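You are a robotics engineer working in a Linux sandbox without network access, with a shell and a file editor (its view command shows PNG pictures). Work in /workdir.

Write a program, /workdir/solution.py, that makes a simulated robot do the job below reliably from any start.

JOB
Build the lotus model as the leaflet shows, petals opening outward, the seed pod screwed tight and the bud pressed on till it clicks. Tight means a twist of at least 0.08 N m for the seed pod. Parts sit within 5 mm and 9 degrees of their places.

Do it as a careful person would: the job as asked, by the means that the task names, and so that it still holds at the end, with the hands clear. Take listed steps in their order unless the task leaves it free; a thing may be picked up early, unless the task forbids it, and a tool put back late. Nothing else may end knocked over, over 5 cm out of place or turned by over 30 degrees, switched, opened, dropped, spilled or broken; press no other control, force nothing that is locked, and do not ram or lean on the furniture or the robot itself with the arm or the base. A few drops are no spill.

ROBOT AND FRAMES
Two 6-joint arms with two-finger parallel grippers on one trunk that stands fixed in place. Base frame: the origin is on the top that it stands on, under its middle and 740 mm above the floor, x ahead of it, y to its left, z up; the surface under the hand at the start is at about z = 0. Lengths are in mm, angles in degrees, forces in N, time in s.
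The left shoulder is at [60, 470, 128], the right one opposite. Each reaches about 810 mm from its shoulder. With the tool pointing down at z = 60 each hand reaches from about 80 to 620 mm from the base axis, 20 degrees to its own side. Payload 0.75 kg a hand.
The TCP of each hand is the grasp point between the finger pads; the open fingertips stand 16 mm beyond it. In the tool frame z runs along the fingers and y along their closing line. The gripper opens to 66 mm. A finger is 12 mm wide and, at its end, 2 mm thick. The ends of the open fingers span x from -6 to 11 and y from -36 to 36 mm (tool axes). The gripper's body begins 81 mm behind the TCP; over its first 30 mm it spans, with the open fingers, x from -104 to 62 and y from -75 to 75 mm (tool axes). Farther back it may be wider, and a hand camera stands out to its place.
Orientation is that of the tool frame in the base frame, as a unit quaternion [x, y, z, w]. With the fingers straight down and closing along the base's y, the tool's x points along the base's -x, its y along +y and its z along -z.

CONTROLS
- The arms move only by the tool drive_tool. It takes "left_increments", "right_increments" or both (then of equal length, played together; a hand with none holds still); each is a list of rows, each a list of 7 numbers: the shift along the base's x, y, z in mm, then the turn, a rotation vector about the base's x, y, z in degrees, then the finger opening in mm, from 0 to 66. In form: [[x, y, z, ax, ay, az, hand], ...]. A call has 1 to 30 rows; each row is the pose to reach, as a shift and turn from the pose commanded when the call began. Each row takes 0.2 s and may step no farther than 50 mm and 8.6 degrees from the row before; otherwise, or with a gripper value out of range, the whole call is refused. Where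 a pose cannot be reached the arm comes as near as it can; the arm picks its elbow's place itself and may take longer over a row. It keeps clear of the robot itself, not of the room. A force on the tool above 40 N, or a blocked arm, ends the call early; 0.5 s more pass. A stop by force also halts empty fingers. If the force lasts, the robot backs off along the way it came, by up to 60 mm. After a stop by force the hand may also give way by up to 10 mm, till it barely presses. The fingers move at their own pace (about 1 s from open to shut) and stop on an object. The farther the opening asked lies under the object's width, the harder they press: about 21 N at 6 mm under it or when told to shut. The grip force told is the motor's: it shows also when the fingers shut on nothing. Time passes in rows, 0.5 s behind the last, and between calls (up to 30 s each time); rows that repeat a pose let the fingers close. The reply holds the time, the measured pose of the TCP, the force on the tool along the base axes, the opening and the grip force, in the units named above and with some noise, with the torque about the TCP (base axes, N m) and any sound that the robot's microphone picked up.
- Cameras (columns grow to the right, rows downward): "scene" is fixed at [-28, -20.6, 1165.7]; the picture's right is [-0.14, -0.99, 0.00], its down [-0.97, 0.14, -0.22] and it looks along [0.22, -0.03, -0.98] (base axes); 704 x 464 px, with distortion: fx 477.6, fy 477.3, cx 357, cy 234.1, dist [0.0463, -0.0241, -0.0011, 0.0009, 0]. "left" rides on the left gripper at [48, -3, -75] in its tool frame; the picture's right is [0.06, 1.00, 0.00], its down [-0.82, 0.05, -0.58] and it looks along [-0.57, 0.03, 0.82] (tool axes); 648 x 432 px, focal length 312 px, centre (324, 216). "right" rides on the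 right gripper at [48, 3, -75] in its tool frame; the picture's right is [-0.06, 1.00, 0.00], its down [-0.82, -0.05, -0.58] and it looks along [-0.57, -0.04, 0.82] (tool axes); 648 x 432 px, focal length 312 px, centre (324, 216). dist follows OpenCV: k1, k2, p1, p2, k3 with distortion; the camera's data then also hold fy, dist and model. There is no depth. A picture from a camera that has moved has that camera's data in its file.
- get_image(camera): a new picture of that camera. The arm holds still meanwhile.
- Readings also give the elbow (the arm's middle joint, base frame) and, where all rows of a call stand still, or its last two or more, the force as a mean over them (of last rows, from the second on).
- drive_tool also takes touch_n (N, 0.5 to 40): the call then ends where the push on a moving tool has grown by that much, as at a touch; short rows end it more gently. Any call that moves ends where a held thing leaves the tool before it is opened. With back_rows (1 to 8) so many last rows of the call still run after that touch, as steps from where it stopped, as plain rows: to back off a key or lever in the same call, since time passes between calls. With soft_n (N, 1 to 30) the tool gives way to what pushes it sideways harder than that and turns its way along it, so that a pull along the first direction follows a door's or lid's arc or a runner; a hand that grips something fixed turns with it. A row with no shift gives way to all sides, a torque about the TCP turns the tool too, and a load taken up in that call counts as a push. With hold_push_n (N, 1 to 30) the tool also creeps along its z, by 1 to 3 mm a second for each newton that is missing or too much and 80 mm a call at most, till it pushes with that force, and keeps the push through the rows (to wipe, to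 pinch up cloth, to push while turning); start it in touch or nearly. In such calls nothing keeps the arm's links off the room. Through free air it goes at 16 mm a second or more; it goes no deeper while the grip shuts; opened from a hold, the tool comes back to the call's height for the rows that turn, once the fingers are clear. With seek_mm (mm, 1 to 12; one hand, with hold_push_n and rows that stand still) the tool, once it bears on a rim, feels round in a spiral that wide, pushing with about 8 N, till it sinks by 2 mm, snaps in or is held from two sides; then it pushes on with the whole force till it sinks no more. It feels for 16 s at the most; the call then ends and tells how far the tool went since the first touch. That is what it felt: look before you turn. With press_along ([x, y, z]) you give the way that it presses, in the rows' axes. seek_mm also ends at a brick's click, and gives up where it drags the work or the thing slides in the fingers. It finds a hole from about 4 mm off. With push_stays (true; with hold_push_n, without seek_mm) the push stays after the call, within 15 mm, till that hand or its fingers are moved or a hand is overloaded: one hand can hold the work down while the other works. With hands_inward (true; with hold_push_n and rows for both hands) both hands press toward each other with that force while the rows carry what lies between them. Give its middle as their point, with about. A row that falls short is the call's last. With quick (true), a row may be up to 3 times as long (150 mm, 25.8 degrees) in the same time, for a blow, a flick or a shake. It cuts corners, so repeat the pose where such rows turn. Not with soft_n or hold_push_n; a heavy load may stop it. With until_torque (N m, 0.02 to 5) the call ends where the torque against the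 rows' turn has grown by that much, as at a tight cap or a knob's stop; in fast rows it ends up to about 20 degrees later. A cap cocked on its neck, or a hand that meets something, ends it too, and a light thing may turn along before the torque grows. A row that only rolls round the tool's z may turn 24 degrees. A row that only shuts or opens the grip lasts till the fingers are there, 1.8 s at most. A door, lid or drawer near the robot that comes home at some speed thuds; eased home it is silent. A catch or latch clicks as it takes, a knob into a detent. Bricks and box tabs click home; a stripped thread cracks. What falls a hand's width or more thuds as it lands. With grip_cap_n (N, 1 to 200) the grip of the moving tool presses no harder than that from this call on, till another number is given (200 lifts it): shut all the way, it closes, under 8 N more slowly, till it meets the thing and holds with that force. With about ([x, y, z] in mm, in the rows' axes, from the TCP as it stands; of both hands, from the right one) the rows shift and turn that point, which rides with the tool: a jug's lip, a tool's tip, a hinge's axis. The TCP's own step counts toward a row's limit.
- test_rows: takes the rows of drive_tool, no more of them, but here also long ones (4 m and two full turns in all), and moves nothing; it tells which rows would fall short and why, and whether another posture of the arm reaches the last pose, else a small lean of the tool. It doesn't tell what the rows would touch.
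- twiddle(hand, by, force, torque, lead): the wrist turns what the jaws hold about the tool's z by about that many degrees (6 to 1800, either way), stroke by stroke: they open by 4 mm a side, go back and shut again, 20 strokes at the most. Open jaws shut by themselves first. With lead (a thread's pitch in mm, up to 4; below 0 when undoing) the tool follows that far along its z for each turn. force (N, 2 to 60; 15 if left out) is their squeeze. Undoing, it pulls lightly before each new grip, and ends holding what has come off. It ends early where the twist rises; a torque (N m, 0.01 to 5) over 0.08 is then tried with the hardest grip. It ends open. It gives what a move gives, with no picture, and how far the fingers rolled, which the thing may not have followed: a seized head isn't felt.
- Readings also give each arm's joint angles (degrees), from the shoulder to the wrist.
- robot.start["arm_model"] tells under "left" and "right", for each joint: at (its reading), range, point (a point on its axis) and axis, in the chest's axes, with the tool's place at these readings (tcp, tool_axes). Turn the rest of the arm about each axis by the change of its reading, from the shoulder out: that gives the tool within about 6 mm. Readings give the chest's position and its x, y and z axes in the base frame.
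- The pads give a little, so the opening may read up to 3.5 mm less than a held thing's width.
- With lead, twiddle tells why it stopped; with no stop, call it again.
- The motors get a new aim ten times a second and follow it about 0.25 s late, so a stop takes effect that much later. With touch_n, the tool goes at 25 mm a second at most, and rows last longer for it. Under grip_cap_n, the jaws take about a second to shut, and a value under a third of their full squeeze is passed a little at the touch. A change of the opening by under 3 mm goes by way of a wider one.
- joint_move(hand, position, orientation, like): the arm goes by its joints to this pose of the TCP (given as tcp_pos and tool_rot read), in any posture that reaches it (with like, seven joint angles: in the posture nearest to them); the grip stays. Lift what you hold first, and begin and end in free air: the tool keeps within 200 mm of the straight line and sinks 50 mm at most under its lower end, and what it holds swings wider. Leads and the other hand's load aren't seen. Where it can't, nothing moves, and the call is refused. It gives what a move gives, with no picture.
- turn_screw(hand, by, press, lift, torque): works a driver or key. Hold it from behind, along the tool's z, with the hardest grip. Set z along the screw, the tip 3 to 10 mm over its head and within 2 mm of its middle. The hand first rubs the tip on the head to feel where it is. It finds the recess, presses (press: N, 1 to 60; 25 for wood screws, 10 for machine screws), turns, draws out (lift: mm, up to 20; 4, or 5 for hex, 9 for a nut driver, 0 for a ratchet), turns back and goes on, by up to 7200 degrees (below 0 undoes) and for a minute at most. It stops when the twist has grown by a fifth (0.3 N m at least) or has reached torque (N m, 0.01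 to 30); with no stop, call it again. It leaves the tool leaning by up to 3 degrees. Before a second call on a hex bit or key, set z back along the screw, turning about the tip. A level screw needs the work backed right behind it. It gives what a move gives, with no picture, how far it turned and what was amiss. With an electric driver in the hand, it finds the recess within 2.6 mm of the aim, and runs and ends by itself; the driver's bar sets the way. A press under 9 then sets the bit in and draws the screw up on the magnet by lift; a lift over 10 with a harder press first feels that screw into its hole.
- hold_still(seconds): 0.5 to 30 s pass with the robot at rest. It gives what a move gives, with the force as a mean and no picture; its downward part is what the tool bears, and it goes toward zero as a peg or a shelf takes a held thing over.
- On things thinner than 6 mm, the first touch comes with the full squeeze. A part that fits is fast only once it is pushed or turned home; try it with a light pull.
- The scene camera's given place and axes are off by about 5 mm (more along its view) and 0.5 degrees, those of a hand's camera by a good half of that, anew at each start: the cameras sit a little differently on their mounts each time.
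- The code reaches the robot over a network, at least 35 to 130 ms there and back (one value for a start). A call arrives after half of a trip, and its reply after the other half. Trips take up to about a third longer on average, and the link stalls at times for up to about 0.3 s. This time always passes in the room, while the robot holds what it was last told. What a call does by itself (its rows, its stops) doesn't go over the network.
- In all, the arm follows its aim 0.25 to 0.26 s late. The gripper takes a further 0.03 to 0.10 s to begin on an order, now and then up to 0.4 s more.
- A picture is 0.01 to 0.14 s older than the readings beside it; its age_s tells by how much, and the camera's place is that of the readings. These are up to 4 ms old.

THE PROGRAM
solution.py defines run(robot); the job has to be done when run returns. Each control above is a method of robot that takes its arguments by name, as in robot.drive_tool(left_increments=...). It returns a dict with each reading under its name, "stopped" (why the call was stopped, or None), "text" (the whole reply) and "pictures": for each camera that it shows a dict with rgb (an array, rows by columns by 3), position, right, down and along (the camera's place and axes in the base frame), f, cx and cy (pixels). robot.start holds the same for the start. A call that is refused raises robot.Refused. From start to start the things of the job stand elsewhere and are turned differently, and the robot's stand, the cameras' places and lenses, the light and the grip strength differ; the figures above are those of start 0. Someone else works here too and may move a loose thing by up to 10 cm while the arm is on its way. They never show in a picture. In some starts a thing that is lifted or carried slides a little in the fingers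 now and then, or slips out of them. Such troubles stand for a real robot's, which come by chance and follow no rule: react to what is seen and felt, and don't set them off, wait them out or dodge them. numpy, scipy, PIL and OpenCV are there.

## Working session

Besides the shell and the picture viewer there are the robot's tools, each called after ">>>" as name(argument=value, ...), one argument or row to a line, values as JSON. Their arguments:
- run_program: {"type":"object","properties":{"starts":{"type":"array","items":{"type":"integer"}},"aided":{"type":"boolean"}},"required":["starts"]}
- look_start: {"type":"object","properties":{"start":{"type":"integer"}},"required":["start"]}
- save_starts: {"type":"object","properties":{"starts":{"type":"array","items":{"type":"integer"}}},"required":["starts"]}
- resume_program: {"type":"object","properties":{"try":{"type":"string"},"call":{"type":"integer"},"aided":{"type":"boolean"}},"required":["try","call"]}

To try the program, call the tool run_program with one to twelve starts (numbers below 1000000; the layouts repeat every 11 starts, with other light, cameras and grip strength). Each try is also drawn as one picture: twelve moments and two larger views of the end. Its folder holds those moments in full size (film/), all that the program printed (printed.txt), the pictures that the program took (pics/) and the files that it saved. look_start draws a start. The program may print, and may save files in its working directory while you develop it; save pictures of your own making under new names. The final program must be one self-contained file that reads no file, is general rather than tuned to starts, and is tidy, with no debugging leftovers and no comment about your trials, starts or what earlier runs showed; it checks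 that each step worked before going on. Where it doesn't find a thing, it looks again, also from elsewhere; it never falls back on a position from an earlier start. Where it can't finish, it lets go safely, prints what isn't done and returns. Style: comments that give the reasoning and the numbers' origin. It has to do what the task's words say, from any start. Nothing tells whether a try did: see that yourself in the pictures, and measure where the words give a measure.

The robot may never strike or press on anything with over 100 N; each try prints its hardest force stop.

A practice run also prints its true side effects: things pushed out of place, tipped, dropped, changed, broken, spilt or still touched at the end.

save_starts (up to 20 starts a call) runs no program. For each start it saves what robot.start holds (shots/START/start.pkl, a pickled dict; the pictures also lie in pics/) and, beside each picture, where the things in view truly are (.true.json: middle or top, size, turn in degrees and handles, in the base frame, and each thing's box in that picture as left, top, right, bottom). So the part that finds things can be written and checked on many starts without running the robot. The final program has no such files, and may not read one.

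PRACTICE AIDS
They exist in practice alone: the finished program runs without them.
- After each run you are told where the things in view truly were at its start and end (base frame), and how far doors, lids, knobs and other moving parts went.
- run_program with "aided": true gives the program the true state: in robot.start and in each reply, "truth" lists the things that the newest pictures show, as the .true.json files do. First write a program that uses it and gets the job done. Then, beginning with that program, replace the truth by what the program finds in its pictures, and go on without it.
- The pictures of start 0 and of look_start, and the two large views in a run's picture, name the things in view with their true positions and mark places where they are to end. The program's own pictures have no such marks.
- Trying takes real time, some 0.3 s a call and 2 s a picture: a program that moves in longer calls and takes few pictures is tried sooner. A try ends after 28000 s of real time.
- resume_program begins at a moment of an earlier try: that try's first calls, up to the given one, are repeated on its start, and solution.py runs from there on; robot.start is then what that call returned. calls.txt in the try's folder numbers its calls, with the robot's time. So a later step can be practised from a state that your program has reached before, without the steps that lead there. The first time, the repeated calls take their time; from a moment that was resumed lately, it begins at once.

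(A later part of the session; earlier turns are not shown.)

```bash
cd /workdir; cat src/90_job*
```

```text
# ---------------------------------------------------------------- the job

ORDER = ["leaf", "stem", "ring", "pod"] + ["large"] * 6 + ["small"] * 6 + ["stalk", "bud"]       # as on the leaflet
TALL = FIXTURES + ["leaf", "stem", "stalk"]
TABLE = np.array([(0, -680, 0), (660, 680, 150)])


def less(kinds, things):
    """The list of kinds with one entry struck out for each of the things."""
    return list((collections.Counter(kinds) - collections.Counter(thing.kind for thing in things)).elements())


class Builder:
    def __init__(self, robot):
        self.link = Link(robot)
        self.room = Room(self.link)
        self.hands = Hands(self.room)
        self.doubted = []               # mounted parts that are to be looked at from all sides

    def mounted(self):
        return [thing for thing in self.room.things if thing.seat is not None]

    def undone(self):
        return less(ORDER, self.mounted())

    def missing(self):
        """The kinds of the things whose place is not known."""
        return less(FIXTURES + ORDER, self.room.things)

    def find(self, views, low, high):
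        things = self.room.things
        for tray in [thing for thing in things if "tray" in thing.kind]:        # a finger may have pushed it
            first = tray.pose
            fit({tray: [10, 10, 0.3, 0.05, 0.05, 3]}, best_views(views, tray, things, 5), things, (20, 14) + COARSE)
            DEBUG('  tray', tray.kind, tray.support, tray.seen, moved(tray, first))
            if tray.support < BORNE_OUT or tray.seen < 150:
                tray.pose = first
        for tall in (True, False):
            wanted = [kind for kind in self.missing() if (kind in TALL) == tall]
            if wanted:
                things += search(wanted, views, things, np.maximum(low, TABLE[0]), np.minimum(high, [*TABLE[1, :2], 150 if tall else 80]))
        DEBUG('found; missing', self.missing())

    def get_bearings(self, aside):
        """Surveys the table, calibrates the arms on the pictures and finds the leaflet; returns the pictures."""
        views = survey(self.link, aside)
        points = calibrate(self.room.arms, views)
        for arm in self.room.arms:
            arm.white = table_colour([view for view in views if view.arm is arm])
        self.room.things.append(find_leaflet(points, views))
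        return views

    def take_stock(self):
        room = self.room
        try:
            views = self.get_bearings(0 * X)
        except Failed:
            DEBUG('TROUBLE survey', trace=True)
            views = self.get_bearings(Z * 12 - X * 12)
        self.find(views, *TABLE)
        if self.missing():
            self.look_everywhere()
        if not all(room.the(kind) for kind in FIXTURES):
            raise Failed("the base and the two trays were not all found")
        # The table stands in a corner of the room, and the trays keep their places on it.
        left, right = (room.the(kind).pose[:3, 3] for kind in FIXTURES[:2])
        room.table, room.right_wall, room.back_wall = (left[2] + right[2]) / 2, right[1] - 405, (left[0] + right[0]) / 2 + 400
        DEBUG('stock', *['%s %s %.2f' % (t.kind, t.middle.round().astype(int).tolist(), t.support) for t in room.things[3:]])

    def tour(self, arm, stops):
        """Pictures from those of the joint angles that the arm can get to."""
        room, views = self.room, []
        room.park(room.partner(arm))
        if not room.held_by(arm):
            arm.gap = 66
        for joints in stops:
            if within_range(joints) and room.clearance(arm, joints, 66, room.load(arm), other=room.partner(arm))[0] > 14:
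                room.travel(arm, joints, rest=2)
                views.append(self.link.look(arm))
        return views

    def photograph(self, spot, distance, count):
        """Pictures of a spot from several sides, by the free hand that gets round it best."""
        tours = [(arm, self.room.viewpoints(arm, spot, distance, count)) for arm in self.room.arms if not self.room.held_by(arm)]
        return self.tour(*max(tours, key=lambda option: len(option[1]) - norm(option[0].shoulder - spot) / 300))

    def look_for(self, spot):
        """Looks for the missing parts round a spot: a part that is moved or falls stays within some 100 mm."""
        spot = np.clip(spot * [1, 1, 0], (100, -560, 0), (520, 560, 0))
        self.find(self.photograph(spot, 290, 5), spot - [170, 170, 0], spot + 170)

    def find_anew(self, thing):
        self.room.things.remove(thing)
        self.look_for(thing.middle)

    def look_everywhere(self):
        """Goes over the whole table again, from somewhat other places; a part that fitted badly may be another one."""
        room, views = self.room, []
        for arm in room.arms:
            tools = [nudged(mirrored(arm, *place), room.chance.normal(size=6) * [20, 20, 0, 4, 4, 15]) for place in SURVEY]
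            views += self.tour(arm, arm.joints_for(np.array(tools)))
        room.things[:] = [thing for thing in room.things if thing.holder or thing.kind not in (*BLADES, "bud") or thing.support > CONVINCING]
        self.find(views, *TABLE)
        if self.missing() and room.the("base"):
            self.look_for(room.the("base").middle)

    def inspect(self, things):
        """Looks at the model from all sides; those of the things that don't sit right count as loose or missing again."""
        room, base = self.room, self.room.the("base")
        views, model = self.photograph(base.middle + Z * 60, 300, 5), room.model()
        low, high = base.middle * [1, 1, 0] - [220, 220, 0], base.middle + 220

        def stands(spread, rounds):
            fit({base: spread, **{thing: PLAY for thing in model if thing.holder is base}}, views, room.things, rounds, model)
            DEBUG('inspect base', base.support, joint_support(model))
            return max(base.support, joint_support(model)) > 0.4

        if not stands([5, 5, 2, 0.3, 0.3, 3], COARSE + (0.6,)):
            for found in search(["base"], views, [thing for thing in room.things if thing not in model], low, high - Z * 180):
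                # Once parts stand in its holes, its two ends are told apart by how it lay before.
                base.pose = found.pose @ turned(Z, 180 * (len(model) > 1 and found.pose[:3, 0] @ base.pose[:3, 0] < 0))
            if not stands([3, 3, 1, 0.3, 0.3, 2], WIDE):
                raise Failed("the base was not found again")
        for thing in sorted(things, key=lambda each: ORDER.index(each.kind)):
            riders = [other for other in model if other.holder is thing]
            thing.pose = thing.seat
            fit({thing: SEATED}, views, room.things, WIDE, riders)
            DEBUG_VIEW('inspect %s %d' % (thing.kind, things.index(thing)), best_views(views, thing, room.things, 2), [thing], room.things)
            if thing.support < 0.27 and thing.seen > 40 and not riders:
                room.things.remove(thing)
            elif not sits_right(thing, 5, 9.5) and thing.support > 0.55:
                if riders or thing.kind in ("pod", "bud"):
                    thing.flaw = "the %s sits askew or too high" % NAMES[thing.kind]
                else:
                    thing.pass_to(None)
        self.doubted = []
        if self.missing():
            self.find(views, low, high)

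    def loose(self, kind):
        return [thing for thing in self.room.things if thing.kind == kind and thing.seat is None]

    def take_up(self, planner, things):
        """Picks one of these parts.  A petal that can't be got at, or has thrice slipped away, is first pushed elsewhere."""
        room, kind = self.room, planner.kind
        hopeful = [thing for thing in things if sum(norm(tool[:3, 3] - thing.middle) < 45 for tool in room.mishaps) < 3]
        step = planner.first_step(hopeful if kind in BLADES else things)
        if step is None and kind in BLADES:
            room.mishaps.clear()
            way = planner.way_to_push([thing for thing in things if thing.middle[2] < 40])       # not one in the flower
            if way:
                try:
                    self.hands.push(*way)
                except Failed as trouble:
                    raise Lost(way[1], str(trouble)) from trouble
                self.find_anew(way[1])
            step = planner.first_step(self.loose(kind))
        if step is None:
            raise Failed("no way was found to take up the %s" % NAMES[kind])
        self.hands.pick(*step)
        return step[1]

    def mount(self, kind):
        room = self.room
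        if not self.loose(kind):
            self.look_everywhere()
        loose = self.loose(kind)
        if not loose:
            raise Failed("the %s was not found" % NAMES[kind])
        planner = Planner(room, kind)
        thing = next((thing for thing in loose if thing.holder), None) or self.take_up(planner, loose)
        for _ in range(6):
            arm = thing.holder
            cost, seat = planner.best_seat(arm, thing.pose, thing.grasp)
            onward, grasp, joints = planner.relay(arm, thing.pose, thing.grasp) if cost > HANDOVER + 3 else (np.inf, None, None)
            DEBUG('next', arm.name, fit=cost, relay=onward, grasp=grasp and grasp.name, at=grasp and arm.tool_at(joints)[:3, 3].round())
            if onward < cost:
                self.hands.hand_over(arm, thing, grasp, joints)
            elif seat is not None:
                if not Fitting(self.hands, arm, thing, seat).run():
                    self.doubted.append(thing)
                return
        raise Failed("the %s can't be fitted as it is held" % NAMES[kind])

    def recover(self, lost, start_afresh):
        """Gets the hands clear, finds out what they still hold, and looks again for what has gone astray."""
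        room, astray = self.room, []
        for arm in sorted(room.arms, key=lambda each: room.held_by(each) is not None):
            thing = room.held_by(arm)
            arm.relax(0 if thing else max(arm.gap, arm.opening + 10), grip_cap_n=200)
            if thing and arm.opening < EMPTY:
                thing.pass_to(None)
                astray.append(thing)
            elif thing and (start_afresh or thing is lost):
                self.hands.set_down(arm, thing)
                astray.append(thing)
            elif not thing and room.clearance(arm, arm.joints, arm.opening, other=room.partner(arm))[0] < 15:
                self.hands.draw_back(arm)
        if lost and (lost.kind == "base" or lost.seat is not None):
            self.inspect([thing for thing in self.mounted() if thing is lost])
        elif lost and lost not in astray:
            astray.append(lost)
        for thing in astray:
            self.find_anew(thing)

    def build(self):
        """Mounts part after part, and at the end looks the whole model over."""
        in_a_row, checks = 0, 2
        for _ in range(90):
            CHECKPOINT('before_%s' % (self.undone() + ['end'])[0], self)
            try:
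                if self.doubted:
                    self.inspect(self.doubted)
                elif self.undone():
                    self.mount(self.undone()[0])
                    in_a_row = 0
                elif checks:
                    checks -= 1
                    self.inspect(self.mounted())
                    checks *= bool(self.undone())
                else:
                    return
            except Failed as trouble:
                DEBUG('TROUBLE', trouble, trace=True)
                in_a_row += 1
                if in_a_row > 14:
                    raise
                with contextlib.suppress(Failed):       # the next attempt shows what is still amiss
                    self.recover(trouble.thing if isinstance(trouble, Lost) else None, in_a_row % 3 == 0)

    def stand_back(self):
        """Sets down whatever is still held and takes both hands away from the model."""
        for arm in self.room.arms:
            with contextlib.suppress(Failed):
                if self.room.held_by(arm):
                    self.hands.set_down(arm, self.room.held_by(arm))
        for arm in self.room.arms * 2:                  # one may have to wait for the other
            with contextlib.suppress(Failed):
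                self.room.park(arm)


def run(robot):
    builder = Builder(robot)
    try:
        builder.take_stock()
        builder.build()
    except Failed as trouble:
        print("Stopped: %s." % trouble)
    finally:
        builder.stand_back()
    faults = ["not mounted: %s (%d)" % (NAMES[kind], count) for kind, count in collections.Counter(builder.undone()).items()]
    faults += [thing.flaw for thing in builder.mounted() if thing.flaw]
    print("Not done: %s." % "; ".join(faults) if faults else "The lotus is built.")
```

```bash
cd /workdir; cat src/55_finding* src/60_room*
```

```text
# ---------------------------------------------------------------- finding things

CELL = 4.0
VOTERS = ("petal", "green", "yellow", "blue", "wood")
# Tilts about its own y in which a part comes to rest: standing, lying or upside down.
RESTS = {"base": (0,), "leaf": (0, 48, 159), "stem": (0, 72, 146), "stalk": (0, 90), "ring": (0, 30, 60, 180),
         "pod": (0, 73, 180), "bud": (0, 65, 90), "large": (42, 22, 60, 0, -140), "small": (67, 48, 86, 0, -115),
         "left tray": (0,), "right tray": (0,)}
FIXTURES = ["left tray", "right tray", "base"]     # these stand level on the table; a part may lie on them
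YAWS = {"base": range(0, 360, 10), "left tray": (0,), "right tray": (0,)}
CONVINCING = 0.63                       # a pose of the wrong kind gets a support of 0.6 at most


class Votes:
    """For each cell of a box, the share of the pictures that show each colour in its direction."""

    def __init__(self, views, low, high, known):
        self.low = np.array(low, float)
        size = np.ceil((high - self.low) / CELL).astype(int) + 1
        sums = np.zeros((size[2], size[1], size[0], len(VOTERS) + 1), np.float32)
        for view in views:
            *shares, dark = colours(view, cv2.pyrDown(view.rgb), VOTERS + ("dark",))
            clear = (1 - dark) * self.uncovered(view, known)
            layers = np.dstack([share * clear for share in shares] + [clear]).astype(np.float32)
            lens = np.array([[view.f / 2, 0, view.centre[0] / 2], [0, view.f / 2, view.centre[1] / 2], [0, 0, 1]])
            lens = lens @ view.camera[:3, :3].T
            for k in range(size[2]):
                flat_map = lens @ np.c_[X * CELL, Y * CELL, self.low + Z * k * CELL - view.eye]
                ahead = np.add.outer(flat_map[2, 1] * np.arange(size[1]), flat_map[2, 0] * np.arange(size[0])) + flat_map[2, 2]
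                near = ((ahead > 40) * (250 / np.maximum(ahead, 200)) ** 2).astype(np.float32)      # near pictures count more
                sums[k] += near[..., None] * cv2.warpPerspective(layers, flat_map, (size[0], size[1]),
                                                                 flags=cv2.INTER_LINEAR | cv2.WARP_INVERSE_MAP)
        self.shares = (sums[..., :-1] / (sums[..., -1:] + 0.3)).transpose(3, 2, 1, 0)

    @staticmethod
    def uncovered(view, known):
        """Where the picture, at half its size, shows neither the fingers nor a part already found."""
        mask = np.ones(((view.rgb.shape[0] + 1) // 2, (view.rgb.shape[1] + 1) // 2), np.uint8)
        for shape, where in blockers(view, [thing for thing in known if "tray" not in thing.kind]):
            corners = apply(where, shape.corners)
            corners = corners[((corners - view.eye) @ view.camera[:3, 2]).min(1) > 5]
            for quad in np.clip(view.project(corners) / 2, -9999, 9999).round().astype(np.int32):
                cv2.fillConvexPoly(mask, quad, 0)
        return cv2.erode(mask, np.ones((3, 3), np.uint8))

    def of(self, kind):
        return np.minimum(sum(self.shares[VOTERS.index(name)] for name in PAINT[kind]), 1)

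    def cells(self, points):
        return tuple(np.clip(np.rint((points[..., k] - self.low[k]) / CELL).astype(int), 0, self.shares.shape[k + 1] - 1)
                     for k in range(3))

    def erase(self, thing):
        """Takes back the votes that a part accounts for: its own cells and the blur above and below them."""
        mask = np.zeros(self.shares.shape[1:], bool)
        mask[self.cells(apply(thing.pose, thing.shape.skin(3)[0]))] = True
        mask = ndimage.maximum_filter(mask, (3, 3, 11))
        for name in PAINT[thing.kind]:
            self.shares[VOTERS.index(name)][mask] = 0


@functools.lru_cache(None)
def stencils(kind, tilt):
    """For a part resting at this tilt, at each yaw: its pose, points on it and points round it, about its middle."""
    shape, rot = SHAPES[kind], spin(Y * tilt)
    points, normals = shape.skin(max(3.0, shape.radius / 12))
    on = (points - shape.centre) @ rot.T
    lift = -on[:, 2].min() * Z
    if kind in BLADES:
        points, normals, on = (each[points[:, 2] > CREAM] for each in (points, normals, on))
    ways = unit(np.array([flat(angle) for angle in range(0, 360, 12)]) / np.ptp(on, axis=0))       # evenly round a long part too
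    around = on[(on @ ways.T).argmax(0)] + 9 * ways
    on = on[(normals @ rot[2] > -0.2) & (~shape.hides(rot[2] * 900, points + 2 * rot[2]) | (kind == "stalk"))]
    on = on[np.linspace(0, len(on) - 1, 60).astype(int)]
    yaws = YAWS.get(kind, (0,) if tilt in (0, 180) and kind not in BLADES else range(0, 360, 15))
    turns = [spin(Z * yaw) for yaw in yaws]
    return (np.array([pose(lift - turn @ rot @ shape.centre, turn @ rot) for turn in turns]),
            np.array([on @ turn.T + lift for turn in turns]), np.array([around @ turn.T + lift for turn in turns]))


def guesses(votes, kind, spot):
    """For each way to rest, the poses near a spot in which the part best fills its colour's votes, with scores."""
    share, wide, chosen = votes.of(kind), min(SHAPES[kind].radius / 2.5, 28), []
    for tilt in RESTS[kind]:
        frames, on, around = stencils(kind, tilt)
        places = np.tile(np.r_[spot[:2], 4], (len(frames), 1))
        for step in (wide, wide, wide / 2.2, wide / 5):
            tried = places[:, None] + [(x * step, y * step, z) for x in (-1, 0, 1) for y in (-1, 0, 1) for z in (-4, 4)]
            tried[..., 2] = np.clip(tried[..., 2], 0, 0 if kind in FIXTURES else 26)
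            values = (share[votes.cells(tried[:, :, None] + on[:, None])].mean(2)
                      - 0.7 * share[votes.cells(tried[:, :, None] + around[:, None])].mean(2))
            places, scores = tried[np.arange(len(frames)), values.argmax(1)], values.max(1)
        opposite = np.where(frames[:, :2, 1] @ frames[scores.argmax(), :2, 1] < -0.5, scores, -1)
        for k in {scores.argmax(), opposite.argmax() if opposite.max() > 0 else scores.argmax()}:
            chosen.append((scores[k] + 0.04 * (tilt == RESTS[kind][0]), kind, shifted(frames[k], places[k])))
    return sorted(chosen, key=lambda guess: -guess[0])[:6]


def credit(thing):
    """How far to believe a fitted pose: its support, less for sinking into the table or floating above the trays' rails."""
    lowest = apply(thing.pose, thing.shape.corners)[..., 2].min()
    return thing.support - 0.03 * max(0, -3 - lowest) - 0.1 * (lowest > 28)


def contest(options, views, known):
    """Fits rival poses round by round, each time dropping the worse ones; returns the winner."""
    widest, spread = ((20, 14), [15, 15, 3, 1, 1, 15]) if options[0].kind in FIXTURES else ((), [10, 10, 6, 12, 12, 20])
    for rounds, count, kept in ((widest + COARSE[:2], 3, 7), (COARSE[2:4], 4, 3), (FINE, 7, 1)):
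        shown = best_views(views, options[0], known, count)
        for thing in options:
            fit({thing: spread}, shown, known, rounds)
        options = sorted(options, key=lambda thing: -credit(thing))[:kept]
        DEBUG_FIND('    options', *['%s %.2f' % (thing.kind, credit(thing)) for thing in options])
        options = [thing for thing in options if credit(thing) >= credit(options[0]) - 0.2]
    return options[0]


def identify(votes, kinds, spot, views, known):
    """The parts that the pictures bear out at a spot: a convincing one, or else the best pose of each kind."""
    options = sorted((guess for kind in kinds for guess in guesses(votes, kind, spot)), key=lambda guess: -guess[0])
    options, rivals = [guess for guess in options if guess[0] > max(0.2, 0.6 * options[0][0])], []
    while options and not any(credit(thing) > CONVINCING for thing in rivals):
        rivals.append(settle_doubts(contest([Thing(kind, where) for _, kind, where in options], views, known), views, known))
        options = [guess for guess in options if guess[1] != rivals[-1].kind]
    return rivals


def settle_doubts(thing, views, known):
    """Tries the poses that only details tell from this one: the base's ends, the stem's slots, the faces of leaf and petals."""
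    changes = {"base": [turned(Z, 180)], "stem": [turned(Z, 20), turned(Z, 40)],
               "stalk": [pose(Z * -8), pose(Z * 8)], "leaf": [pose(Z * 100) @ turned(X, 180)]}.get(thing.kind, [])
    if thing.kind == "bud":             # its round body tells little of its tilt: it may well stand upright
        changes = [inverse(thing.pose) @ pose(thing.middle - Z * height) for height in (30, 35)]
    if "tray" in thing.kind and thing.support < 0.55:
        changes = [pose(flat(angle) * 24) for angle in range(0, 360, 60)]
    if thing.kind in BLADES:
        spine = BLADES[thing.kind].spine
        along, middle = unit(spine[-1] - spine[10]), spine[50] * 0.4 + (spine[0] + spine[-1]) * 0.3
        changes = [pose(middle) @ turned(along, 180) @ pose(-middle)]
        if thing.support < 0.75:
            changes += [pose(along * 10), pose(along * -10), pose(middle) @ turned(np.cross(along, Y), 180) @ pose(-middle)]
    return contest([thing] + [Thing(thing.kind, thing.pose @ change) for change in changes], views, known) if changes else thing


def search(wanted, views, known, low, high):
    """Looks within a box for the wanted kinds (a list, with repeats); returns the things found."""
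    votes, wanted, found = Votes(views, low, high, known), list(wanted), []

    def accept(candidates, shares, least):
        for thing, cell in sorted(candidates, key=lambda candidate: -credit(candidate[0])):
            twice = any(other.kind == thing.kind and norm(other.middle - thing.middle) < 15 for other in known + found)
            if thing.kind in wanted and credit(thing) > least and shares[cell] > 0.1 and not twice:
                found.append(thing)
                wanted.remove(thing.kind)
                votes.erase(thing)
                shares[cell] = 0

    for colour in ("wood", "blue", "green", "yellow", "petal"):
        shares, kinds = votes.shares[VOTERS.index(colour)], {kind for kind in wanted if PAINT[kind][0] == colour}
        if not kinds:
            continue
        blur = min(SHAPES[kind].radius if kind != "stalk" else 10 for kind in kinds) / 3.5 / CELL
        strength = ndimage.gaussian_filter(shares[..., :8 if colour != "green" else None], (blur, blur, 1.5))
        heat = strength.max(2)
        peaks = np.argwhere((heat == ndimage.maximum_filter(heat, 2 * round(2 * blur) + 3)) & (heat > 0.25))
        candidates = []                 # the doubtful ones wait, as their kind may fit better at another spot
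        for peak in sorted(map(tuple, peaks), key=lambda each: -heat[each])[:len(wanted) + 8]:
            cell = (*peak, strength[peak].argmax())
            if kinds & set(wanted) and shares[cell] > 0.1:
                DEBUG_FIND('  spot', colour, votes.low + np.multiply(cell, CELL), heat[peak])
                rivals = identify(votes, sorted(kinds & set(wanted)), votes.low + np.multiply(cell, CELL), views, known + found)
                candidates += [(thing, cell) for thing in rivals]
                accept(candidates, shares, CONVINCING)
        accept(candidates, shares, 0.42)
    return found


def find_leaflet(points, views):
    """Most of the raised features lie on the leaflet's print, which leans back by 30 degrees."""
    points = points[points[:, 2] > 35]
    best = np.zeros(0, bool)
    for yaw in np.arange(-30, 30, 0.5):
        depth = points @ flat(yaw) - points[:, 2] * math.tan(30 * RAD)
        on = abs(depth - np.median(depth)) < 3
        if on.sum() > best.sum():
            best, turn, foot = on, yaw, np.median(depth)
    if best.sum() < 40:
        raise Failed("the leaflet was not found")
    side = np.percentile(points[best] @ flat(turn + 90), [1, 99]).mean()
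    leaflet = Thing("leaflet", turned(Z, turn) @ pose((foot, side, 0)))
    fit({leaflet: [1, 15, 1, 0.2, 0.2, 0.5]}, best_views(views, leaflet, [], 8), [], (16, 12) + COARSE[:4])
    return leaflet


# ---------------------------------------------------------------- keeping clear

def beads(start, end, radius, count):
    return [(*point, radius) for point in np.linspace(start, end, count)]


@functools.lru_cache(None)
def hand_balls(opening):
    """Balls (x, y, z, radius) in the tool frame that fill the fingers and the hand's body."""
    balls = []
    for z in (15, 12, 8, 3, -3, -11, -21, -34, -50, -66):
        low, high, pad, thick = finger_cut(z)
        radius = max(1.2, 0.55 * thick)
        for side in (-1, 1):
            y = side * (opening / 2 + pad + thick / 2)
            balls += beads((low + 0.8 * radius, y, z), (high - 0.8 * radius, y, z), radius, 4 if z > 10 else 3)
    for x in (-17, 13):                                              # the rail that the fingers run on
        balls += beads((x, -60, -98), (x, 60, -98), 25, 5)
    for z in (-102, -132):                                           # the motor, on the side away from the camera
        balls += beads((-84, 0, z), (-40, 0, z), 35, 3)
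    balls += [(50, 0, -80, 19), (42, 0, -104, 23)]                   # the camera
    balls += beads((0, 0, -135), (0, 0, -200), 41, 3)
    return np.array(balls, float)


def arm_balls(arm, joints):
    """Balls along the upper arm and forearm, for joint angles of shape (n, 6)."""
    _, axes, points = chain(arm.shoulder, joints + arm.offsets)
    shoulder, elbow, wrist = points[:, 1], points[:, 2], points[:, 4]
    ahead = np.cross(axes[:, 1], unit(elbow - shoulder))
    bend = elbow - CRANK * unit(ahead + unit(elbow - shoulder) * CRANK / UPPER)
    upper = np.linspace(shoulder, bend, 7, axis=1)[:, 2:]
    lower = np.linspace(elbow, wrist, 8, axis=1)
    return np.concatenate([upper, lower], 1), np.r_[[42] * 4, 48, 52, 45, 42, 42, 40, 40, 40, 42]


@functools.lru_cache(None)
def part_balls(kind):
    points = SHAPES[kind].skin(6.0)[0]
    return np.c_[points[::max(1, len(points) // 90)], np.full(len(points), 1.5)[::max(1, len(points) // 90)]]


def posed(tools, balls):
    """The balls' centres for each of the poses."""
    return np.einsum("nij,mj->nmi", tools[:, :3, :3], balls[:, :3]) + tools[:, None, :3, 3]


def gaps_to(shape, where, centres, radii, care):
    """How far each ball stays from a shape, up to `care`."""
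    local = apply(inverse(where), centres)
    if shape.blocks is not None:
        beyond = np.maximum(shape.blocks[0] - local[..., None, :], local[..., None, :] - shape.blocks[1])
        return np.minimum((np.linalg.norm(np.maximum(beyond, 0), axis=-1) + np.minimum(beyond.max(-1), 0)).min(-1) - radii, care)
    gaps = np.linalg.norm(np.maximum(abs(local - shape.centre) - shape.half, 0), axis=-1) - radii
    near = gaps < care
    gaps[near] = shape.tree.query(local[near], distance_upper_bound=care + 55)[0] - np.broadcast_to(radii, near.shape)[near]
    return np.minimum(gaps, care)


CAMERA, GAZE = np.array([48.0, 0, -75]), spin(Y * -18) @ Z      # in the tool frame; the gaze passes the fingertips


def looking_at(spot, distance, pitches):
    """Tool poses all round a spot in which the camera sees it from that far."""
    return np.array([hand_pose(spot, yaw, pitch) @ pose(-CAMERA - GAZE * distance) for yaw in range(0, 360, 15) for pitch in pitches])


class Room:
    """Everything that the arms must keep clear of, and ways round it."""
    CARE = 22.0                     # clearances beyond this are all the same
    GRAZE = 2.5                     # the fingertips may graze what a petal lies on: its rim is only 3 to 11 mm up

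    def __init__(self, link):
        self.link, self.arms = link, link.arms
        self.feet = {arm: Thing("foot", pose(arm.shoulder * [1, 1, 0] + 4.5 * X)) for arm in self.arms}
        self.things = [Thing("pole", pose()), *self.feet.values()]
        self.table, self.right_wall, self.back_wall = 0.0, -640.0, 700.0
        self.chance = np.random.default_rng(0)
        self.mishaps = []           # tool poses in which a grasp has failed

    def the(self, kind):
        return next((thing for thing in self.things if thing.kind == kind), None)

    def model(self):
        """The base and all that is mounted on it."""
        return [thing for thing in self.things if self.the("base") in thing.carriers()]

    def gaps(self, centres, radii, skip=()):
        """The least clearance of each set of balls from the table, the walls and the things that no hand holds."""
        lifted = centres + np.outer(radii < 3, Z * self.GRAZE)
        gaps = np.min([lifted[..., 2] - self.table, centres[..., 1] - self.right_wall, self.back_wall - centres[..., 0]], axis=0)
        least = np.minimum((gaps - radii).min(1), self.CARE)
        low, high = (centres - radii[:, None]).min(1), (centres + radii[:, None]).max(1)
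        for thing in self.things:
            if thing not in skip and isinstance(thing.carriers()[-1], Thing):
                where, balls = thing.place(), lifted if "tray" in thing.kind else centres
                middle, half = apply(where, thing.shape.centre), abs(where[:3, :3]) @ thing.shape.half + self.CARE
                near = np.all((low < middle + half) & (high > middle - half), axis=1) & (least > -2)
                if near.any():
                    least[near] = np.minimum(least[near], gaps_to(thing.shape, where, balls[near], radii, self.CARE).min(1))
        return least

    def body(self, arm, joints, opening, load=None):
        """Centres and radii of the balls of the hand, its load (kind and pose in the tool frame) and the arm."""
        balls = hand_balls(round(opening))
        if load:
            held = part_balls(load[0])
            balls = np.vstack([np.c_[apply(load[1], held[:, :3]), held[:, 3]], balls])
        links, radii = arm_balls(arm, joints)
        return np.concatenate([posed(arm.tool_at(joints), balls), links], 1), np.r_[balls[:, 3], radii]

    def held_by(self, arm):
        return next((thing for thing in self.things if thing.holder is arm), None)

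    def load(self, arm):
        thing = self.held_by(arm)
        return (thing.kind, thing.pose) if thing else None

    def clearance(self, arm, joints, opening, load=None, skip=(), other=None):
        """The clearance at each of these joint angles; from the `other` arm too, as it now stands."""
        joints = np.reshape(joints, (-1, 6))
        centres, radii = self.body(arm, joints, opening, load)
        least = self.gaps(centres, radii, skip)
        # The robot keeps a hand off its arm's foot by the readings and aims, which lie up to 15 mm from the truth.
        foot, balls = self.feet[arm], hand_balls(round(opening))
        as_read = posed(chain(arm.shoulder, joints)[0], balls)
        least = np.minimum(least, gaps_to(foot.shape, foot.pose, as_read, balls[:, 3] + 5, self.CARE).min(1))
        # The hand can fold back against its own upper arm, whose five balls come thirteenth from last.
        apart = np.linalg.norm(centres[:, -40:-13, None] - centres[:, None, -13:-8], axis=3) - radii[-40:-13, None] - radii[-13:-8]
        least = np.minimum(least, apart.min((1, 2)))
        if other:
            theirs, sizes = self.body(other, other.joints[None], other.opening, self.load(other))
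            if np.linalg.norm(centres[:, ::4, None] - theirs[0, ::4], axis=3).min() < 220:
                least = np.minimum(least, [(cdist(own, theirs[0]) - radii[:, None] - sizes).min() for own in centres])
        return least

    def partner(self, arm):
        return self.arms[1 - self.arms.index(arm)]

    def route(self, arm, goal):
        """Joint angles by way of which the arm gets to the goal with room to spare (a lazy roadmap)."""
        start = arm.joints
        if not within_range(goal, give=4):
            raise Failed("the %s arm can't reach that far" % arm.name)
        state = (max(arm.opening, arm.gap), self.load(arm), (), self.partner(arm))
        nodes = [start, goal]
        ends = self.clearance(arm, nodes, *state)
        for joints, way in itertools.product(nodes[:2], (Z * 45, Z * 110, Z * 190, Z * 70 - flat(start[0]) * 70, Z * 70 - flat(goal[0]) * 70)):
            nodes.append(arm.joints_for(shifted(arm.tool_at(joints), way)))
        nodes += [np.r_[a[0], lean, bend, b[3], 80, b[5]] for a in nodes[:2] for b in nodes[:2] for lean, bend in ((-15, 90), (-35, 120))]
        for spare in (16, 16, 10, 6):
            nodes[2:] = [node for node in nodes[2:] if within_range(node)]
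            points = np.array(nodes)
            points = points[np.r_[True, True, self.clearance(arm, points[2:], *state) > spare]]
            costs = np.linalg.norm((points[:, None] - points) * [1, 1, 1, 0.5, 0.6, 0.4], axis=2) + 8
            checked = set()
            for _ in range(60):
                lengths, before = dijkstra(costs, indices=1, return_predecessors=True)
                if not np.isfinite(lengths[0]):
                    break
                order = [0]
                while order[-1] != 1:
                    order.append(before[order[-1]])
                for i, j in zip(order, order[1:]):
                    if (i, j) not in checked:
                        along = np.linspace(points[i], points[j], 3 + int(costs[i, j] / 2))
                        tcps = arm.tool_at(np.vstack([along, start, goal]))[:, :3, 3]
                        # At its ends the way may be as tight as they are, and widens from there.
                        allowed = np.minimum(spare, (ends - 0.7 + 0.12 * cdist(tcps[:-2], tcps[-2:])).min(1))
                        if np.any(self.clearance(arm, along, *state) < allowed):
                            costs[i, j] = costs[j, i] = 0
                            break
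                        checked.add((i, j))
                else:
                    return list(points[order[1:]])
            share = self.chance.random((25, 1))
            nodes += list(start * share + goal * (1 - share) + [0, -15, 0, 0, 0, 0] + self.chance.normal(size=(25, 6)) * [15, 18, 22, 30, 25, 40])
        raise Failed("no free way for the %s arm" % arm.name)

    def travel(self, arm, goal, rest=0):
        """Goes to these joint angles, slowing at each corner."""
        corners, rows = [arm.joints] + self.route(arm, goal), []
        for start, end in zip(corners, corners[1:]):
            if abs(end - start).max() > 0.05:
                rows += arm.paced([end], start=start)
        aims = arm.aims_along(rows or [goal])
        self.link.drive({arm: aims + aims[-1:] * rest})

    def park(self, arm):
        home = arm.joints_for(mirrored(arm, *HOME))
        if abs(arm.joints - home)[:3].max() > 8:
            self.travel(arm, home)

    def postures(self, arm, tools, opening, load=None, skip=(), margin=1.5):
        """For each tool pose a cost for strain and tight room; it is infinite where the pose can't be."""
        joints = arm.joints_for(np.asarray(tools))
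        costs = strain(joints)
        able = np.isfinite(costs)
        if able.any():
            room = self.clearance(arm, joints[able], opening, load, skip)
            costs[able] += np.where(room > margin, 4 * ramp(room, margin + 6, margin) ** 2, np.inf)
        return costs

    def way_out(self, arm, joints, opening, length, skip=(), margin=1.0):
        """A clear straight move of the open hand away from these joint angles, back along the fingers or upward."""
        tool = arm.tool_at(joints)
        inward = unit((arm.shoulder - tool[:3, 3]) * [1, 1, 0])
        for way in (-tool[:3, 2], unit(Z - tool[:3, 2]), Z, unit(Z - tool[:3, 2] + 0.5 * inward), unit(inward * 0.5 - tool[:3, 2])):
            path = arm.line(joints, shifted(tool, way * length))
            if path and self.clearance(arm, path, opening, skip=skip).min() > margin:
                return path
        return None

    def lookout(self, arm, points, busy, face=None):
        """Joint angles from which this hand watches the other at work, or None.

        The other arm goes through the joint angles `busy`.  The best place shows the most of the points, crosswise
        to the working hand's own camera, and looks squarely on the `face` (a normal) of a flat part.
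        """
        other, spot = self.partner(arm), points.mean(0)
        tools = np.concatenate([looking_at(spot, distance, (-5, 10, 25, 40, 55)) for distance in (175, 215, 270)])
        costs, joints, eyes = self.postures(arm, tools, 66, margin=14) / 3, arm.joints_for(tools), posed(tools, CAMERA[None])[:, 0]
        theirs, sizes = self.body(other, np.array(busy), 44)
        sights, own = unit(spot - eyes), unit(spot - apply(other.tool_at(busy[0]), CAMERA))
        costs += np.linalg.norm(eyes - spot, axis=1) / 60 + 4 * (sights @ own) ** 2 + self.chance.random(len(costs))
        if face is not None:
            costs += 6 * ramp(abs(sights @ face), 0.8, 0.2)
        shapes, best = [(thing.shape, thing.place()) for thing in self.things if thing.holder is not other], (np.inf, None)
        for k in np.argsort(costs):
            if costs[k] >= best[0]:
                break
            centres, radii = self.body(arm, joints[k:k + 1], 66)
            if min((cdist(centres[0], each) - radii[:, None] - sizes).min() for each in theirs) > 22:
                aside = np.linalg.norm(np.cross(unit(points - eyes[k])[:, None], theirs[0] - eyes[k]), axis=2)
                shown = unhidden(eyes[k], points + 2 * unit(eyes[k] - points), shapes) & (aside > sizes).all(1)
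                best = min(best, (costs[k] + 8 * (1 - shown.mean()), joints[k]), key=lambda option: option[0])
        return best[1]

    def viewpoints(self, arm, spot, distance, count):
        """Joint angles from which the hand's camera sees a spot from different sides, in the order of its roll."""
        tools = looking_at(spot, distance, (-5, 10, 25))
        costs, chosen = self.postures(arm, tools, 66, margin=15), []
        ways = tools[:, :3, :3] @ GAZE
        while len(chosen) < count and np.isfinite(costs).any():
            apart = cdist(ways, ways[chosen]).min(1) if chosen else np.linalg.norm(ways[:, :2], axis=1)
            chosen.append(np.argmin(costs - 8 * apart))
            costs[chosen[-1]] = np.inf
        found = sorted(arm.joints_for(tools[chosen]), key=lambda joints: joints[5])
        return found[::-1] if arm.joints[5] > 0 else found
```

```bash
cd /workdir; cat src/45_parts* src/75_plan*
```

```text
# ---------------------------------------------------------------- the parts
# All sizes are measured on the parts in close pictures.  A part's origin is the middle of its foot,
# and its z points up when it sits in the model.

def circle(at, radius, sides, z):
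    return lathe([(radius, z)], sides, at)[0]


def block(x, y, deep, wide, bottom, top):
    return prism([(z, x - deep / 2, x + deep / 2, y - wide / 2, y + wide / 2) for z in (bottom, top)])


def slot_frame(radius, angle):
    return turned(Z, angle) @ pose((radius, 0, HUB_TOP))


BASE_TOP = 26.0
HOLES = {"stem": (-30.0, 12.0), "leaf": (33.8, -45.8), "stalk": (79.0, 24.0)}
HUB_TOP, POST_TOP, STUD_TOP, STALK_SHOULDER, STALK_TOP = 93.6, 107.7, 115.6, 135.0, 143.0
SLOTS = {"large": [slot_frame(27.53, 30 + 60 * k) for k in range(6)],
         "small": [slot_frame(17.82, 60 * k) for k in range(6)]}
SLOT_MOUTH = np.array([(2.72, -5.22, 0), (2.72, 5.22, 0), (-2.72, 5.22, 0), (-2.72, -5.22, 0)])


class Blade:
    """A petal: a cupped blade on a flat tab.  The blade leans toward +x, its hollow side facing -x."""
    STATIONS = np.array([0, .1, .2, .3, .4, .5, .6, .7, .8, .88, .95, 1])
    THICK, TAB_THICK, TAB_WIDE = 2.4, 3.4, 8.85

    def __init__(self, tab, knee, length, lean, cup, half_widths):
        self.tab, self.cup, self.half_widths = tab, cup, half_widths
        self.share = np.linspace(0, 1, 101)
        self.lean = np.polyval(lean, self.share - 0.5) * RAD
        steps = np.stack([np.sin(self.lean), 0 * self.lean, np.cos(self.lean)], 1) * length / 100
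        self.spine = [knee[0], 0, knee[1]] + np.cumsum(steps, 0) - steps

    def cut(self, share, across):
        """Points of the hollow face at this share of the length (across: -1 to 1), and its normal there."""
        k = int(round(share * 100))
        normal = np.array([-math.cos(self.lean[k]), 0, math.sin(self.lean[k])])
        y = np.asarray(across, float) * np.interp(share, self.STATIONS, self.half_widths)
        return self.spine[k] + np.outer(y, Y) + np.outer(np.polyval(self.cup, share - 0.5) * y ** 2, normal), normal

    def shape(self):
        cuts = [self.cut(share, np.linspace(-1, 1, 7)) for share in self.STATIONS]
        rings = np.array([np.vstack([face - normal * self.THICK, face[::-1]]) for face, normal in cuts])
        tab = [(z, -self.TAB_THICK / 2, self.TAB_THICK / 2, -self.TAB_WIDE / 2, self.TAB_WIDE / 2) for z in (0, self.tab)]
        return Shape([prism(tab), capped(rings)], back=X)


BLADES = {"large": Blade(16.5, (-1.26, 16.1), 78.2, (-11.7, -33.8, 54.5), (0.0021, 0.0142),
                         (4.8, 10.35, 15.5, 20.1, 23.5, 25.25, 24.95, 22.35, 17.6, 12.2, 6.2, 0.3)),
          "small": Blade(16.5, (-0.96, 15.8), 65.3, (-9.9, -30.1, 25.9), (0.0013, 0.0145),
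                         (5.3, 8.35, 11.3, 13.9, 15.8, 16.65, 16.3, 14.55, 11.45, 7.95, 4.1, 0.3))}

SHAPES = {
    "base": Shape([lathe([(0, 0), (100, 0), (100, 23.6), (97.6, BASE_TOP), (0, BASE_TOP)], 64, squash=0.76)],
                  [circle(HOLES["stem"], 9.76, 6, BASE_TOP), circle(HOLES["leaf"], 5.5, 16, BASE_TOP),
                   circle(HOLES["stalk"], 6.7, 16, BASE_TOP)]),
    "leaf": Shape([lathe([(0, 0), (3.9, 0), (3.9, 43), (44.4, 49.2), (44.4, 50.9), (8.66, 46.5), (8.66, 58.1),
                          (7.5, 61.6), (4.3, 65.1), (0, 66.2)], 40)], back=-Z),
    "stem": Shape([lathe([(0, 0), (7.9, 0), (7.9, 21.8), (0, 21.8)], 6),
                   lathe([(6.2, 21.8), (6.2, 79.6), (29.3, 79.6), (32.9, 83.2), (32.9, 92.7), (31.9, HUB_TOP), (7.9, HUB_TOP),
                          (7.9, 106.7), (6.9, POST_TOP), (2.75, POST_TOP), (2.75, 114.8), (1.9, STUD_TOP), (0, STUD_TOP)], 40)],
                  [apply(slot, SLOT_MOUTH) for slots in SLOTS.values() for slot in slots]),
    "ring": Shape([lathe([(8.4, 0), (12.2, 0), (12.2, 12.3), (17.8, 23.7), (15.8, 23.7), (11.7, 14.3), (8.4, 14.3), (8.4, 0)], 24)]),
    "pod": Shape([lathe([(0, 0), (9.65, 0), (9.65, 8), (15.85, 20.8), (15.85, 30.6), (14.75, 31.7), (0, 31.7)], 24)]),
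    "stalk": Shape([lathe([(0, 0), (4.9, 0), (4.9, STALK_SHOULDER), (2.95, STALK_SHOULDER), (2.95, 142), (1.95, STALK_TOP),
                           (0, STALK_TOP)], 16)]),
    "bud": Shape([lathe([(0, 0), (8.45, 0), (8.45, 9.1), (14, 15.1), (16.6, 25.5), (16.5, 32), (14.6, 38.1), (12.5, 44.1),
                         (8.7, 50.1), (5.1, 55.1), (0, 60.4)], 24)]),
    "large": BLADES["large"].shape(), "small": BLADES["small"].shape(),
    # The trays carry two slotted rails and blocks with a hole; the leaflet leans back by 30 degrees.
    "left tray": Shape([block(0, 0, 220, 300, 0, 8), block(-85, 41.5, 24, 188, 8, 24), block(15, 41.5, 24, 188, 8, 24),
                        block(60.5, -112, 32, 32, 8, 30)], blocky=True),
    "right tray": Shape([block(0, 0, 220, 300, 0, 8), block(-70, -55, 24, 156, 8, 24), block(15, -55, 24, 156, 8, 24),
                         block(62, 98, 32, 32, 8, 30), block(88, -20, 32, 32, 8, 30)], blocky=True),
    "leaflet": Shape([prism([(0, 0, 190, -210, 210), (267, 154, 157, -210, 210)])]),
    # The robot's own fixed parts: the room round an arm's foot that test_rows keeps a hand out of, and the camera's pole.
    "foot": Shape([lathe([(0, 0), (108, 0), (113, 35), (114, 85), (57, 87), (57, 152), (0, 152)], 24)]),
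    "pole": Shape([lathe([(0, 0), (58, 0), (58, 25), (40, 45), (40, 700), (0, 700)], 12)])}


NAMES = {"base": "base", "leaf": "leaf", "stem": "flower stem", "ring": "stamen ring", "pod": "seed pod", "large": "large petal",
         "small": "small petal", "stalk": "bud stalk", "bud": "bud"}
FINGERTIPS = np.array([3.0, 0, 12])        # the middle of the patch that holds, in the tool frame


def finger_cut(z):
    """A finger's cut at this height in the tool frame: x from, x to, how far its pad falls back, its thickness."""
    back = 16 - z
    return -2 - 0.32 * back, 8.2 + 0.28 * back, 0.09 * back, np.interp(back, (0, 24, 46, 68, 82), (1.7, 10, 17.5, 21, 24))


@functools.lru_cache(None)
def fingers(opening):
    """The two fingers in the tool frame: they taper to 10 x 1.7 mm, and their pads toe in by 5 degrees."""
    cuts = [(z, *finger_cut(z)) for z in (-66, -52, -30, -8, 16)]
    rings = prism([(z, low, high, opening / 2 + pad, opening / 2 + pad + thick) for z, low, high, pad, thick in cuts])
    return Shape([rings, (rings * [1, -1, 1])[:, ::-1]])


# ---------------------------------------------------------------- planning

class Joint:
    """How a part goes into the model: what carries it, its seats there, and the way that its foot takes.

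    `mouth` is the foot's height above the seat where it enters, and `bite` the depth from which it is surely in.
    The way's points are given from the mouth, and kept in the seat's frame.
    """

    def __init__(self, carrier, seats, mouth, way=((0, 0, 24), (0, 0, 6)), bite=2.2):
        self.carrier, self.seats, self.mouth, self.bite = carrier, seats, mouth, bite
        self.way = [np.add(point, Z * mouth) for point in way]


HOLE_DEPTH, SLOT_DEPTH = 19.6, 12      # as far as the parts go in
JOINTS = {"leaf": Joint("base", [pose((*HOLES["leaf"], BASE_TOP - HOLE_DEPTH))], HOLE_DEPTH, bite=3),
          "stem": Joint("base", [pose((*HOLES["stem"], BASE_TOP - HOLE_DEPTH)) @ turned(Z, 60 * k) for k in range(6)], HOLE_DEPTH),
          "ring": Joint("stem", [pose(Z * HUB_TOP)], POST_TOP - HUB_TOP, [(0, 0, 28), (0, 0, 6)]),
          "pod": Joint("stem", [pose(Z * POST_TOP)], STUD_TOP - POST_TOP, bite=0.8),       # the thread stops it 1.7 mm in
          "large": Joint("stem", [slot @ pose(Z * -SLOT_DEPTH) for slot in SLOTS["large"]], SLOT_DEPTH, [(6, 0, 24), (0, 0, 6)]),
          # The stamens overhang the inner slots, so a small petal comes in aslant.
          "small": Joint("stem", [slot @ pose(Z * -SLOT_DEPTH) for slot in SLOTS["small"]], SLOT_DEPTH, [(10, 0, 28), (3.5, 0, 6)]),
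          "stalk": Joint("base", [pose((*HOLES["stalk"], BASE_TOP - HOLE_DEPTH))], HOLE_DEPTH, bite=3),
          "bud": Joint("stalk", [pose(Z * STALK_SHOULDER)], STALK_TOP - STALK_SHOULDER)}
STAND_OFF, LIFT = 48, 30               # how far back a hand waits and looks; how far a part is lifted straight up
HANDOVER = 5                           # the cost of passing a part from hand to hand
MEETING_TURNS = np.array([spin(Z * yaw) @ spin(X * tilt) @ spin(Y * roll)
                          for yaw in (0, -30, 30) for tilt in (0, -25, 25) for roll in range(0, 360, 30)])
MEETING_PLACES = np.array(list(itertools.product((220, 310, 400), (-200, -100, 0, 100, 200), (150, 240))), float)


class Planner:
    """Finds the chain of grasps that takes one kind of part from where it is into the model."""

    def __init__(self, room, kind):
        self.room, self.kind, self.joint = room, kind, JOINTS[kind]
        self.carrier = room.the(self.joint.carrier)
        taken = [thing.pose[:2, 3] for thing in room.things if thing.kind == kind and thing.holder is self.carrier]
        seats = [seat for seat in self.joint.seats if all(norm(seat[:2, 3] - at) > 7 for at in taken)]
        spins = range(0, 360, 15) if kind in NECKS and kind != "stem" else (0,)
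        self.seats = np.array([seat @ turned(Z, yaw) for seat in seats for yaw in spins])
        self.rated = {}
        # A part that stands askew in its seat is out of the way by the time it is fitted anew.
        self.astray = [thing for thing in room.things if thing.kind == kind and not thing.holder and thing.middle[2] > 30]

    def fittings(self, arm, held, grasp):
        """The cost of each free seat for this arm, with the part at the pose `held` in its hand."""
        if grasp.fitting is None:
            return np.full(len(self.seats), np.inf)
        places, back = self.carrier.place() @ self.seats, inverse(held)
        costs = grasp.fitting + self.room.postures(arm, places @ back, grasp.opening - 3, skip=self.astray, margin=1.0)
        for k in np.flatnonzero(np.isfinite(costs)):
            above = places[k] @ pose(self.joint.way[0]) @ back
            costs[k] += self.room.postures(arm, [above], grasp.width, (self.kind, held), self.astray)[0] / 2
        return costs

    def best_seat(self, arm, held, grasp):
        """The easiest seat from which the hand also gets out again, with its cost."""
        costs = self.fittings(arm, held, grasp)
        for k in np.argsort(costs)[:np.isfinite(costs).sum()]:
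            joints = arm.joints_for(self.carrier.place() @ self.seats[k] @ inverse(held))
            if self.room.way_out(arm, joints, grasp.opening - 3, STAND_OFF, self.astray, 0.5):
                return costs[k], self.seats[k]
        return np.inf, None

    def finish_cost(self, arm, grasp):
        if (arm, grasp.name) not in self.rated:
            self.rated[arm, grasp.name] = self.best_seat(arm, inverse(grasp.tool), grasp)[0]
        return self.rated[arm, grasp.name]

    def meeting(self, giver, held, hold, grasp):
        """Where the giver can offer the part for this grasp of the other hand: (cost, the giver's joint angles)."""
        taker, between = self.room.partner(giver), held @ grasp.tool
        # The line from wrist to wrist is laid about along the line from shoulder to shoulder.
        across = unit(Z - between[:3, 2])
        aside = unit(np.cross(across, between[:3, 2] + 0.01 * X + 0.02 * Y))
        tools = np.tile(np.eye(4), (len(MEETING_PLACES), len(MEETING_TURNS), 1, 1))
        tools[..., :3, :3] = MEETING_TURNS @ np.array([giver.side * aside, -giver.side * across, -np.cross(aside, across)])
        tools[..., :3, 3] = MEETING_PLACES[:, None]
        tools = tools.reshape(-1, 4, 4)
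        ours, theirs = giver.joints_for(tools), taker.joints_for(tools @ between)
        waiting = taker.joints_for(tools @ between @ pose(Z * -STAND_OFF))
        costs = (strain(ours) + strain(theirs) + strain(waiting) / 2 + strain(giver.joints_for(tools @ pose(Z * -STAND_OFF))) / 2
                 + np.nan_to_num(abs(ours - giver.joints).max(1) + abs(theirs[:, 5])) / 200 + tools[:, 2, 3] / 300
                 + ramp(np.linalg.norm(tools[:, :2, 3] - self.room.the("base").middle[:2], axis=1), 190, 110))    # not over the model
        best = np.argsort(costs)[:min(60, np.isfinite(costs).sum())]
        for arm, joints, opening, load in ((giver, ours, hold.opening, (self.kind, held)), (taker, theirs, grasp.opening, None),
                                           (taker, waiting, grasp.opening, None)):
            if len(best):
                best = best[self.room.clearance(arm, joints[best], opening, load) > 18]
        return (costs[best[0]] / 2, ours[best[0]]) if len(best) else (np.inf, None)

    def relay(self, giver, held, hold, further=2):
        """The best next handover: (cost to the end, the other hand's grasp, the giver's joint angles).

        If the other hand can't fit the part, it holds it for the giver to take it anew; so many `further` times at most.
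        """
        taker, best = self.room.partner(giver), (np.inf, None, None)
        fitting = [(HANDOVER + grasp.cost + self.finish_cost(taker, grasp), grasp, False) for grasp in grasps(self.kind)]
        passing = [(2 * HANDOVER + grasp.cost, grasp, True) for grasp in grasps(self.kind) if further]
        tries = 0
        for cost, grasp, again in sorted(fitting + passing, key=lambda option: option[0]):
            if cost + 2 >= best[0] or tries > (6 if best[1] else 30):
                break
            if hands_clear(held @ grasp.tool, hold.opening, grasp.opening):
                if again:
                    cost += self.relay_cost(taker, grasp, further - 1) - HANDOVER
                if cost < best[0]:
                    tries += 1
                    extra, joints = self.meeting(giver, held, hold, grasp)
                    best = min(best, (cost + extra, grasp, joints), key=lambda option: option[0])
        return best

    def relay_cost(self, arm, grasp, further=2):
        if (arm, grasp.name, further) not in self.rated:
            self.rated[arm, grasp.name, further] = self.relay(arm, inverse(grasp.tool), grasp, further)[0]
        return self.rated[arm, grasp.name, further]

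    def picks(self, arm, thing, skip, margin):
        """The grasps by which this arm can take the part up, with their costs."""
        found = []
        for opening, group in itertools.groupby(sorted(grasps(self.kind), key=lambda grasp: grasp.opening), lambda grasp: grasp.opening):
            group = list(group)
            tools = thing.place() @ np.array([grasp.tool for grasp in group])
            costs = self.room.postures(arm, tools, opening, skip=skip, margin=margin)
            for failed in self.room.mishaps:
                alike = ramp(np.einsum("nij,ij->n", tools[:, :3, :3], failed[:3, :3]), 2.6, 3)      # within 35 degrees
                costs += (1.5 + 4 * alike) * (np.linalg.norm(tools[:, :3, 3] - failed[:3, 3], axis=1) < 30)
            tools[:, 2, 3] += LIFT
            costs += strain(arm.joints_for(tools)) / 2
            found += [(cost + grasp.cost, grasp) for cost, grasp in zip(costs, group) if np.isfinite(cost)]
        return found

    def first_step(self, things):
        """Which of these parts to take up, and how: (arm, part, grasp, what the fingers may brush), or None."""
        light = [thing for thing in self.room.things if thing.kind in BLADES and thing.holder is None]
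        # Petals that lie near the flower go first, before it spreads over them.
        later = {thing: 8 * ramp(norm((thing.middle - self.carrier.middle)[:2]), 160, 220) * (self.kind == "large") for thing in things}
        for brushed, margin in (([], 0.8), (light, -1.0)):
            options = []
            for arm in self.room.arms:
                partner = self.room.partner(arm)
                passed = min(min(self.finish_cost(each, grasp) for grasp in grasps(self.kind)) + count * HANDOVER
                             for each, count in ((partner, 1), (arm, 2)))
                options += [(cost + later[thing] + min(self.finish_cost(arm, grasp), passed), cost + later[thing], arm, thing, grasp)
                            for thing in things for cost, grasp in self.picks(arm, thing, [thing] + brushed, margin)]
            best, relayed = (np.inf, None), set()
            for hope, cost, arm, thing, grasp in sorted(options, key=lambda option: option[0]):
                if hope + 2.5 >= best[0] or len(relayed) > (4 if best[1] and self.kind in BLADES else 40):
                    break
                if self.room.way_out(arm, arm.joints_for(thing.place() @ grasp.tool), grasp.opening, STAND_OFF, brushed, margin):
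                    onward = self.finish_cost(arm, grasp)
                    if onward > HANDOVER + 3:
                        onward = min(onward, self.relay_cost(arm, grasp))
                        relayed.add((arm, grasp.name))
                    best = min(best, (cost + onward, (arm, thing, grasp, brushed)), key=lambda option: option[0])
            if best[1]:
                DEBUG('plan', best[1][0].name, best[1][1].middle.round(), best[1][2].name, cost=best[0], brushed=len(brushed))
                return best[1]
        return None

    def better_places(self, petal):
        """Shifts over the table that meet nothing and leave the petal easy to take, the best first."""
        room, points, rated = self.room, apply(petal.pose, petal.shape.skin(5)[0]), []
        others = np.vstack([apply(thing.place(), thing.shape.skin(6)[0]) for thing in room.things if thing is not petal])
        others = cKDTree(others[(others[:, 2] > points[:, 2].min() + 3) & (others[:, 2] < points[:, 2].max() + 5), :2])
        for length, angle in itertools.product((25, 50, 75), range(0, 360, 30)):
            shift = length * flat(angle)
            crowded = [(others.query((points + shift * share)[:, :2])[0] < 5).sum() for share in np.linspace(0, 1, length // 5)]
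            if max(crowded) <= 1.15 * crowded[0] + 1:       # pushed against a tray, it would take the tray along
                there = Thing(petal.kind, shifted(petal.pose, shift))
                costs = sorted(cost for arm in room.arms for cost, _ in self.picks(arm, there, [petal], 0.8))
                if costs:
                    rated.append((np.mean((costs + [15] * 12)[:12]) + length / 50, shift))
        return [shift for _, shift in sorted(rated, key=lambda option: option[0])]

    def way_to_push(self, petals):
        """How to push one of these petals to a better place: (arm, petal, where the shut fingers start, their shift)."""
        room = self.room
        turns = [hand_pose(0 * X, *angles)[:3, :3] for angles in itertools.product(range(0, 360, 30), (0, 20, 40), range(0, 360, 45))]
        for petal in petals:
            points, back = apply(petal.pose, petal.shape.skin(3)[0]), inverse(petal.pose)
            middle = np.r_[points[:, :2].mean(0), points[:, 2].min() + 3]
            for shift, run_up, arm in itertools.product(self.better_places(petal)[:14], (4, 12), room.arms):
                way = unit(shift)
                behind = ((middle - points[abs((points - middle) @ np.cross(Z, way)) < 7]) @ way).max()
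                start, shift = apply(back, middle - way * (behind + 6 + run_up)), shift + way * run_up
                touches = [Grasp("push", start, turn[:, 2], turn[:, 1], -back[:3, 2], 0, 0, 1, 0) for turn in back[:3, :3] @ turns]
                tools = petal.pose @ np.array([touch.tool for touch in touches])
                costs = room.postures(arm, tools, 2) + room.chance.random(len(tools))
                for share in np.linspace(0.2, 1, 5) if np.isfinite(costs).any() else ():
                    costs += room.postures(arm, tools + pose(shift * share) - np.eye(4), 2, skip=[petal], margin=3.5) / 3
                for k in np.argsort(costs)[:min(12, np.isfinite(costs).sum())]:
                    if all(room.way_out(arm, arm.joints_for(shifted(tools[k], by)), 2, STAND_OFF, skip)
                           for by, skip in ((0 * X, []), (shift, [petal]))):
                        DEBUG('push', arm.name, petal.middle.round(), shift.round(), cost=costs[k], lean=angle_between(tools[k][:3, 2], -Z))
                        return arm, petal, touches[k], shift
        return None
```

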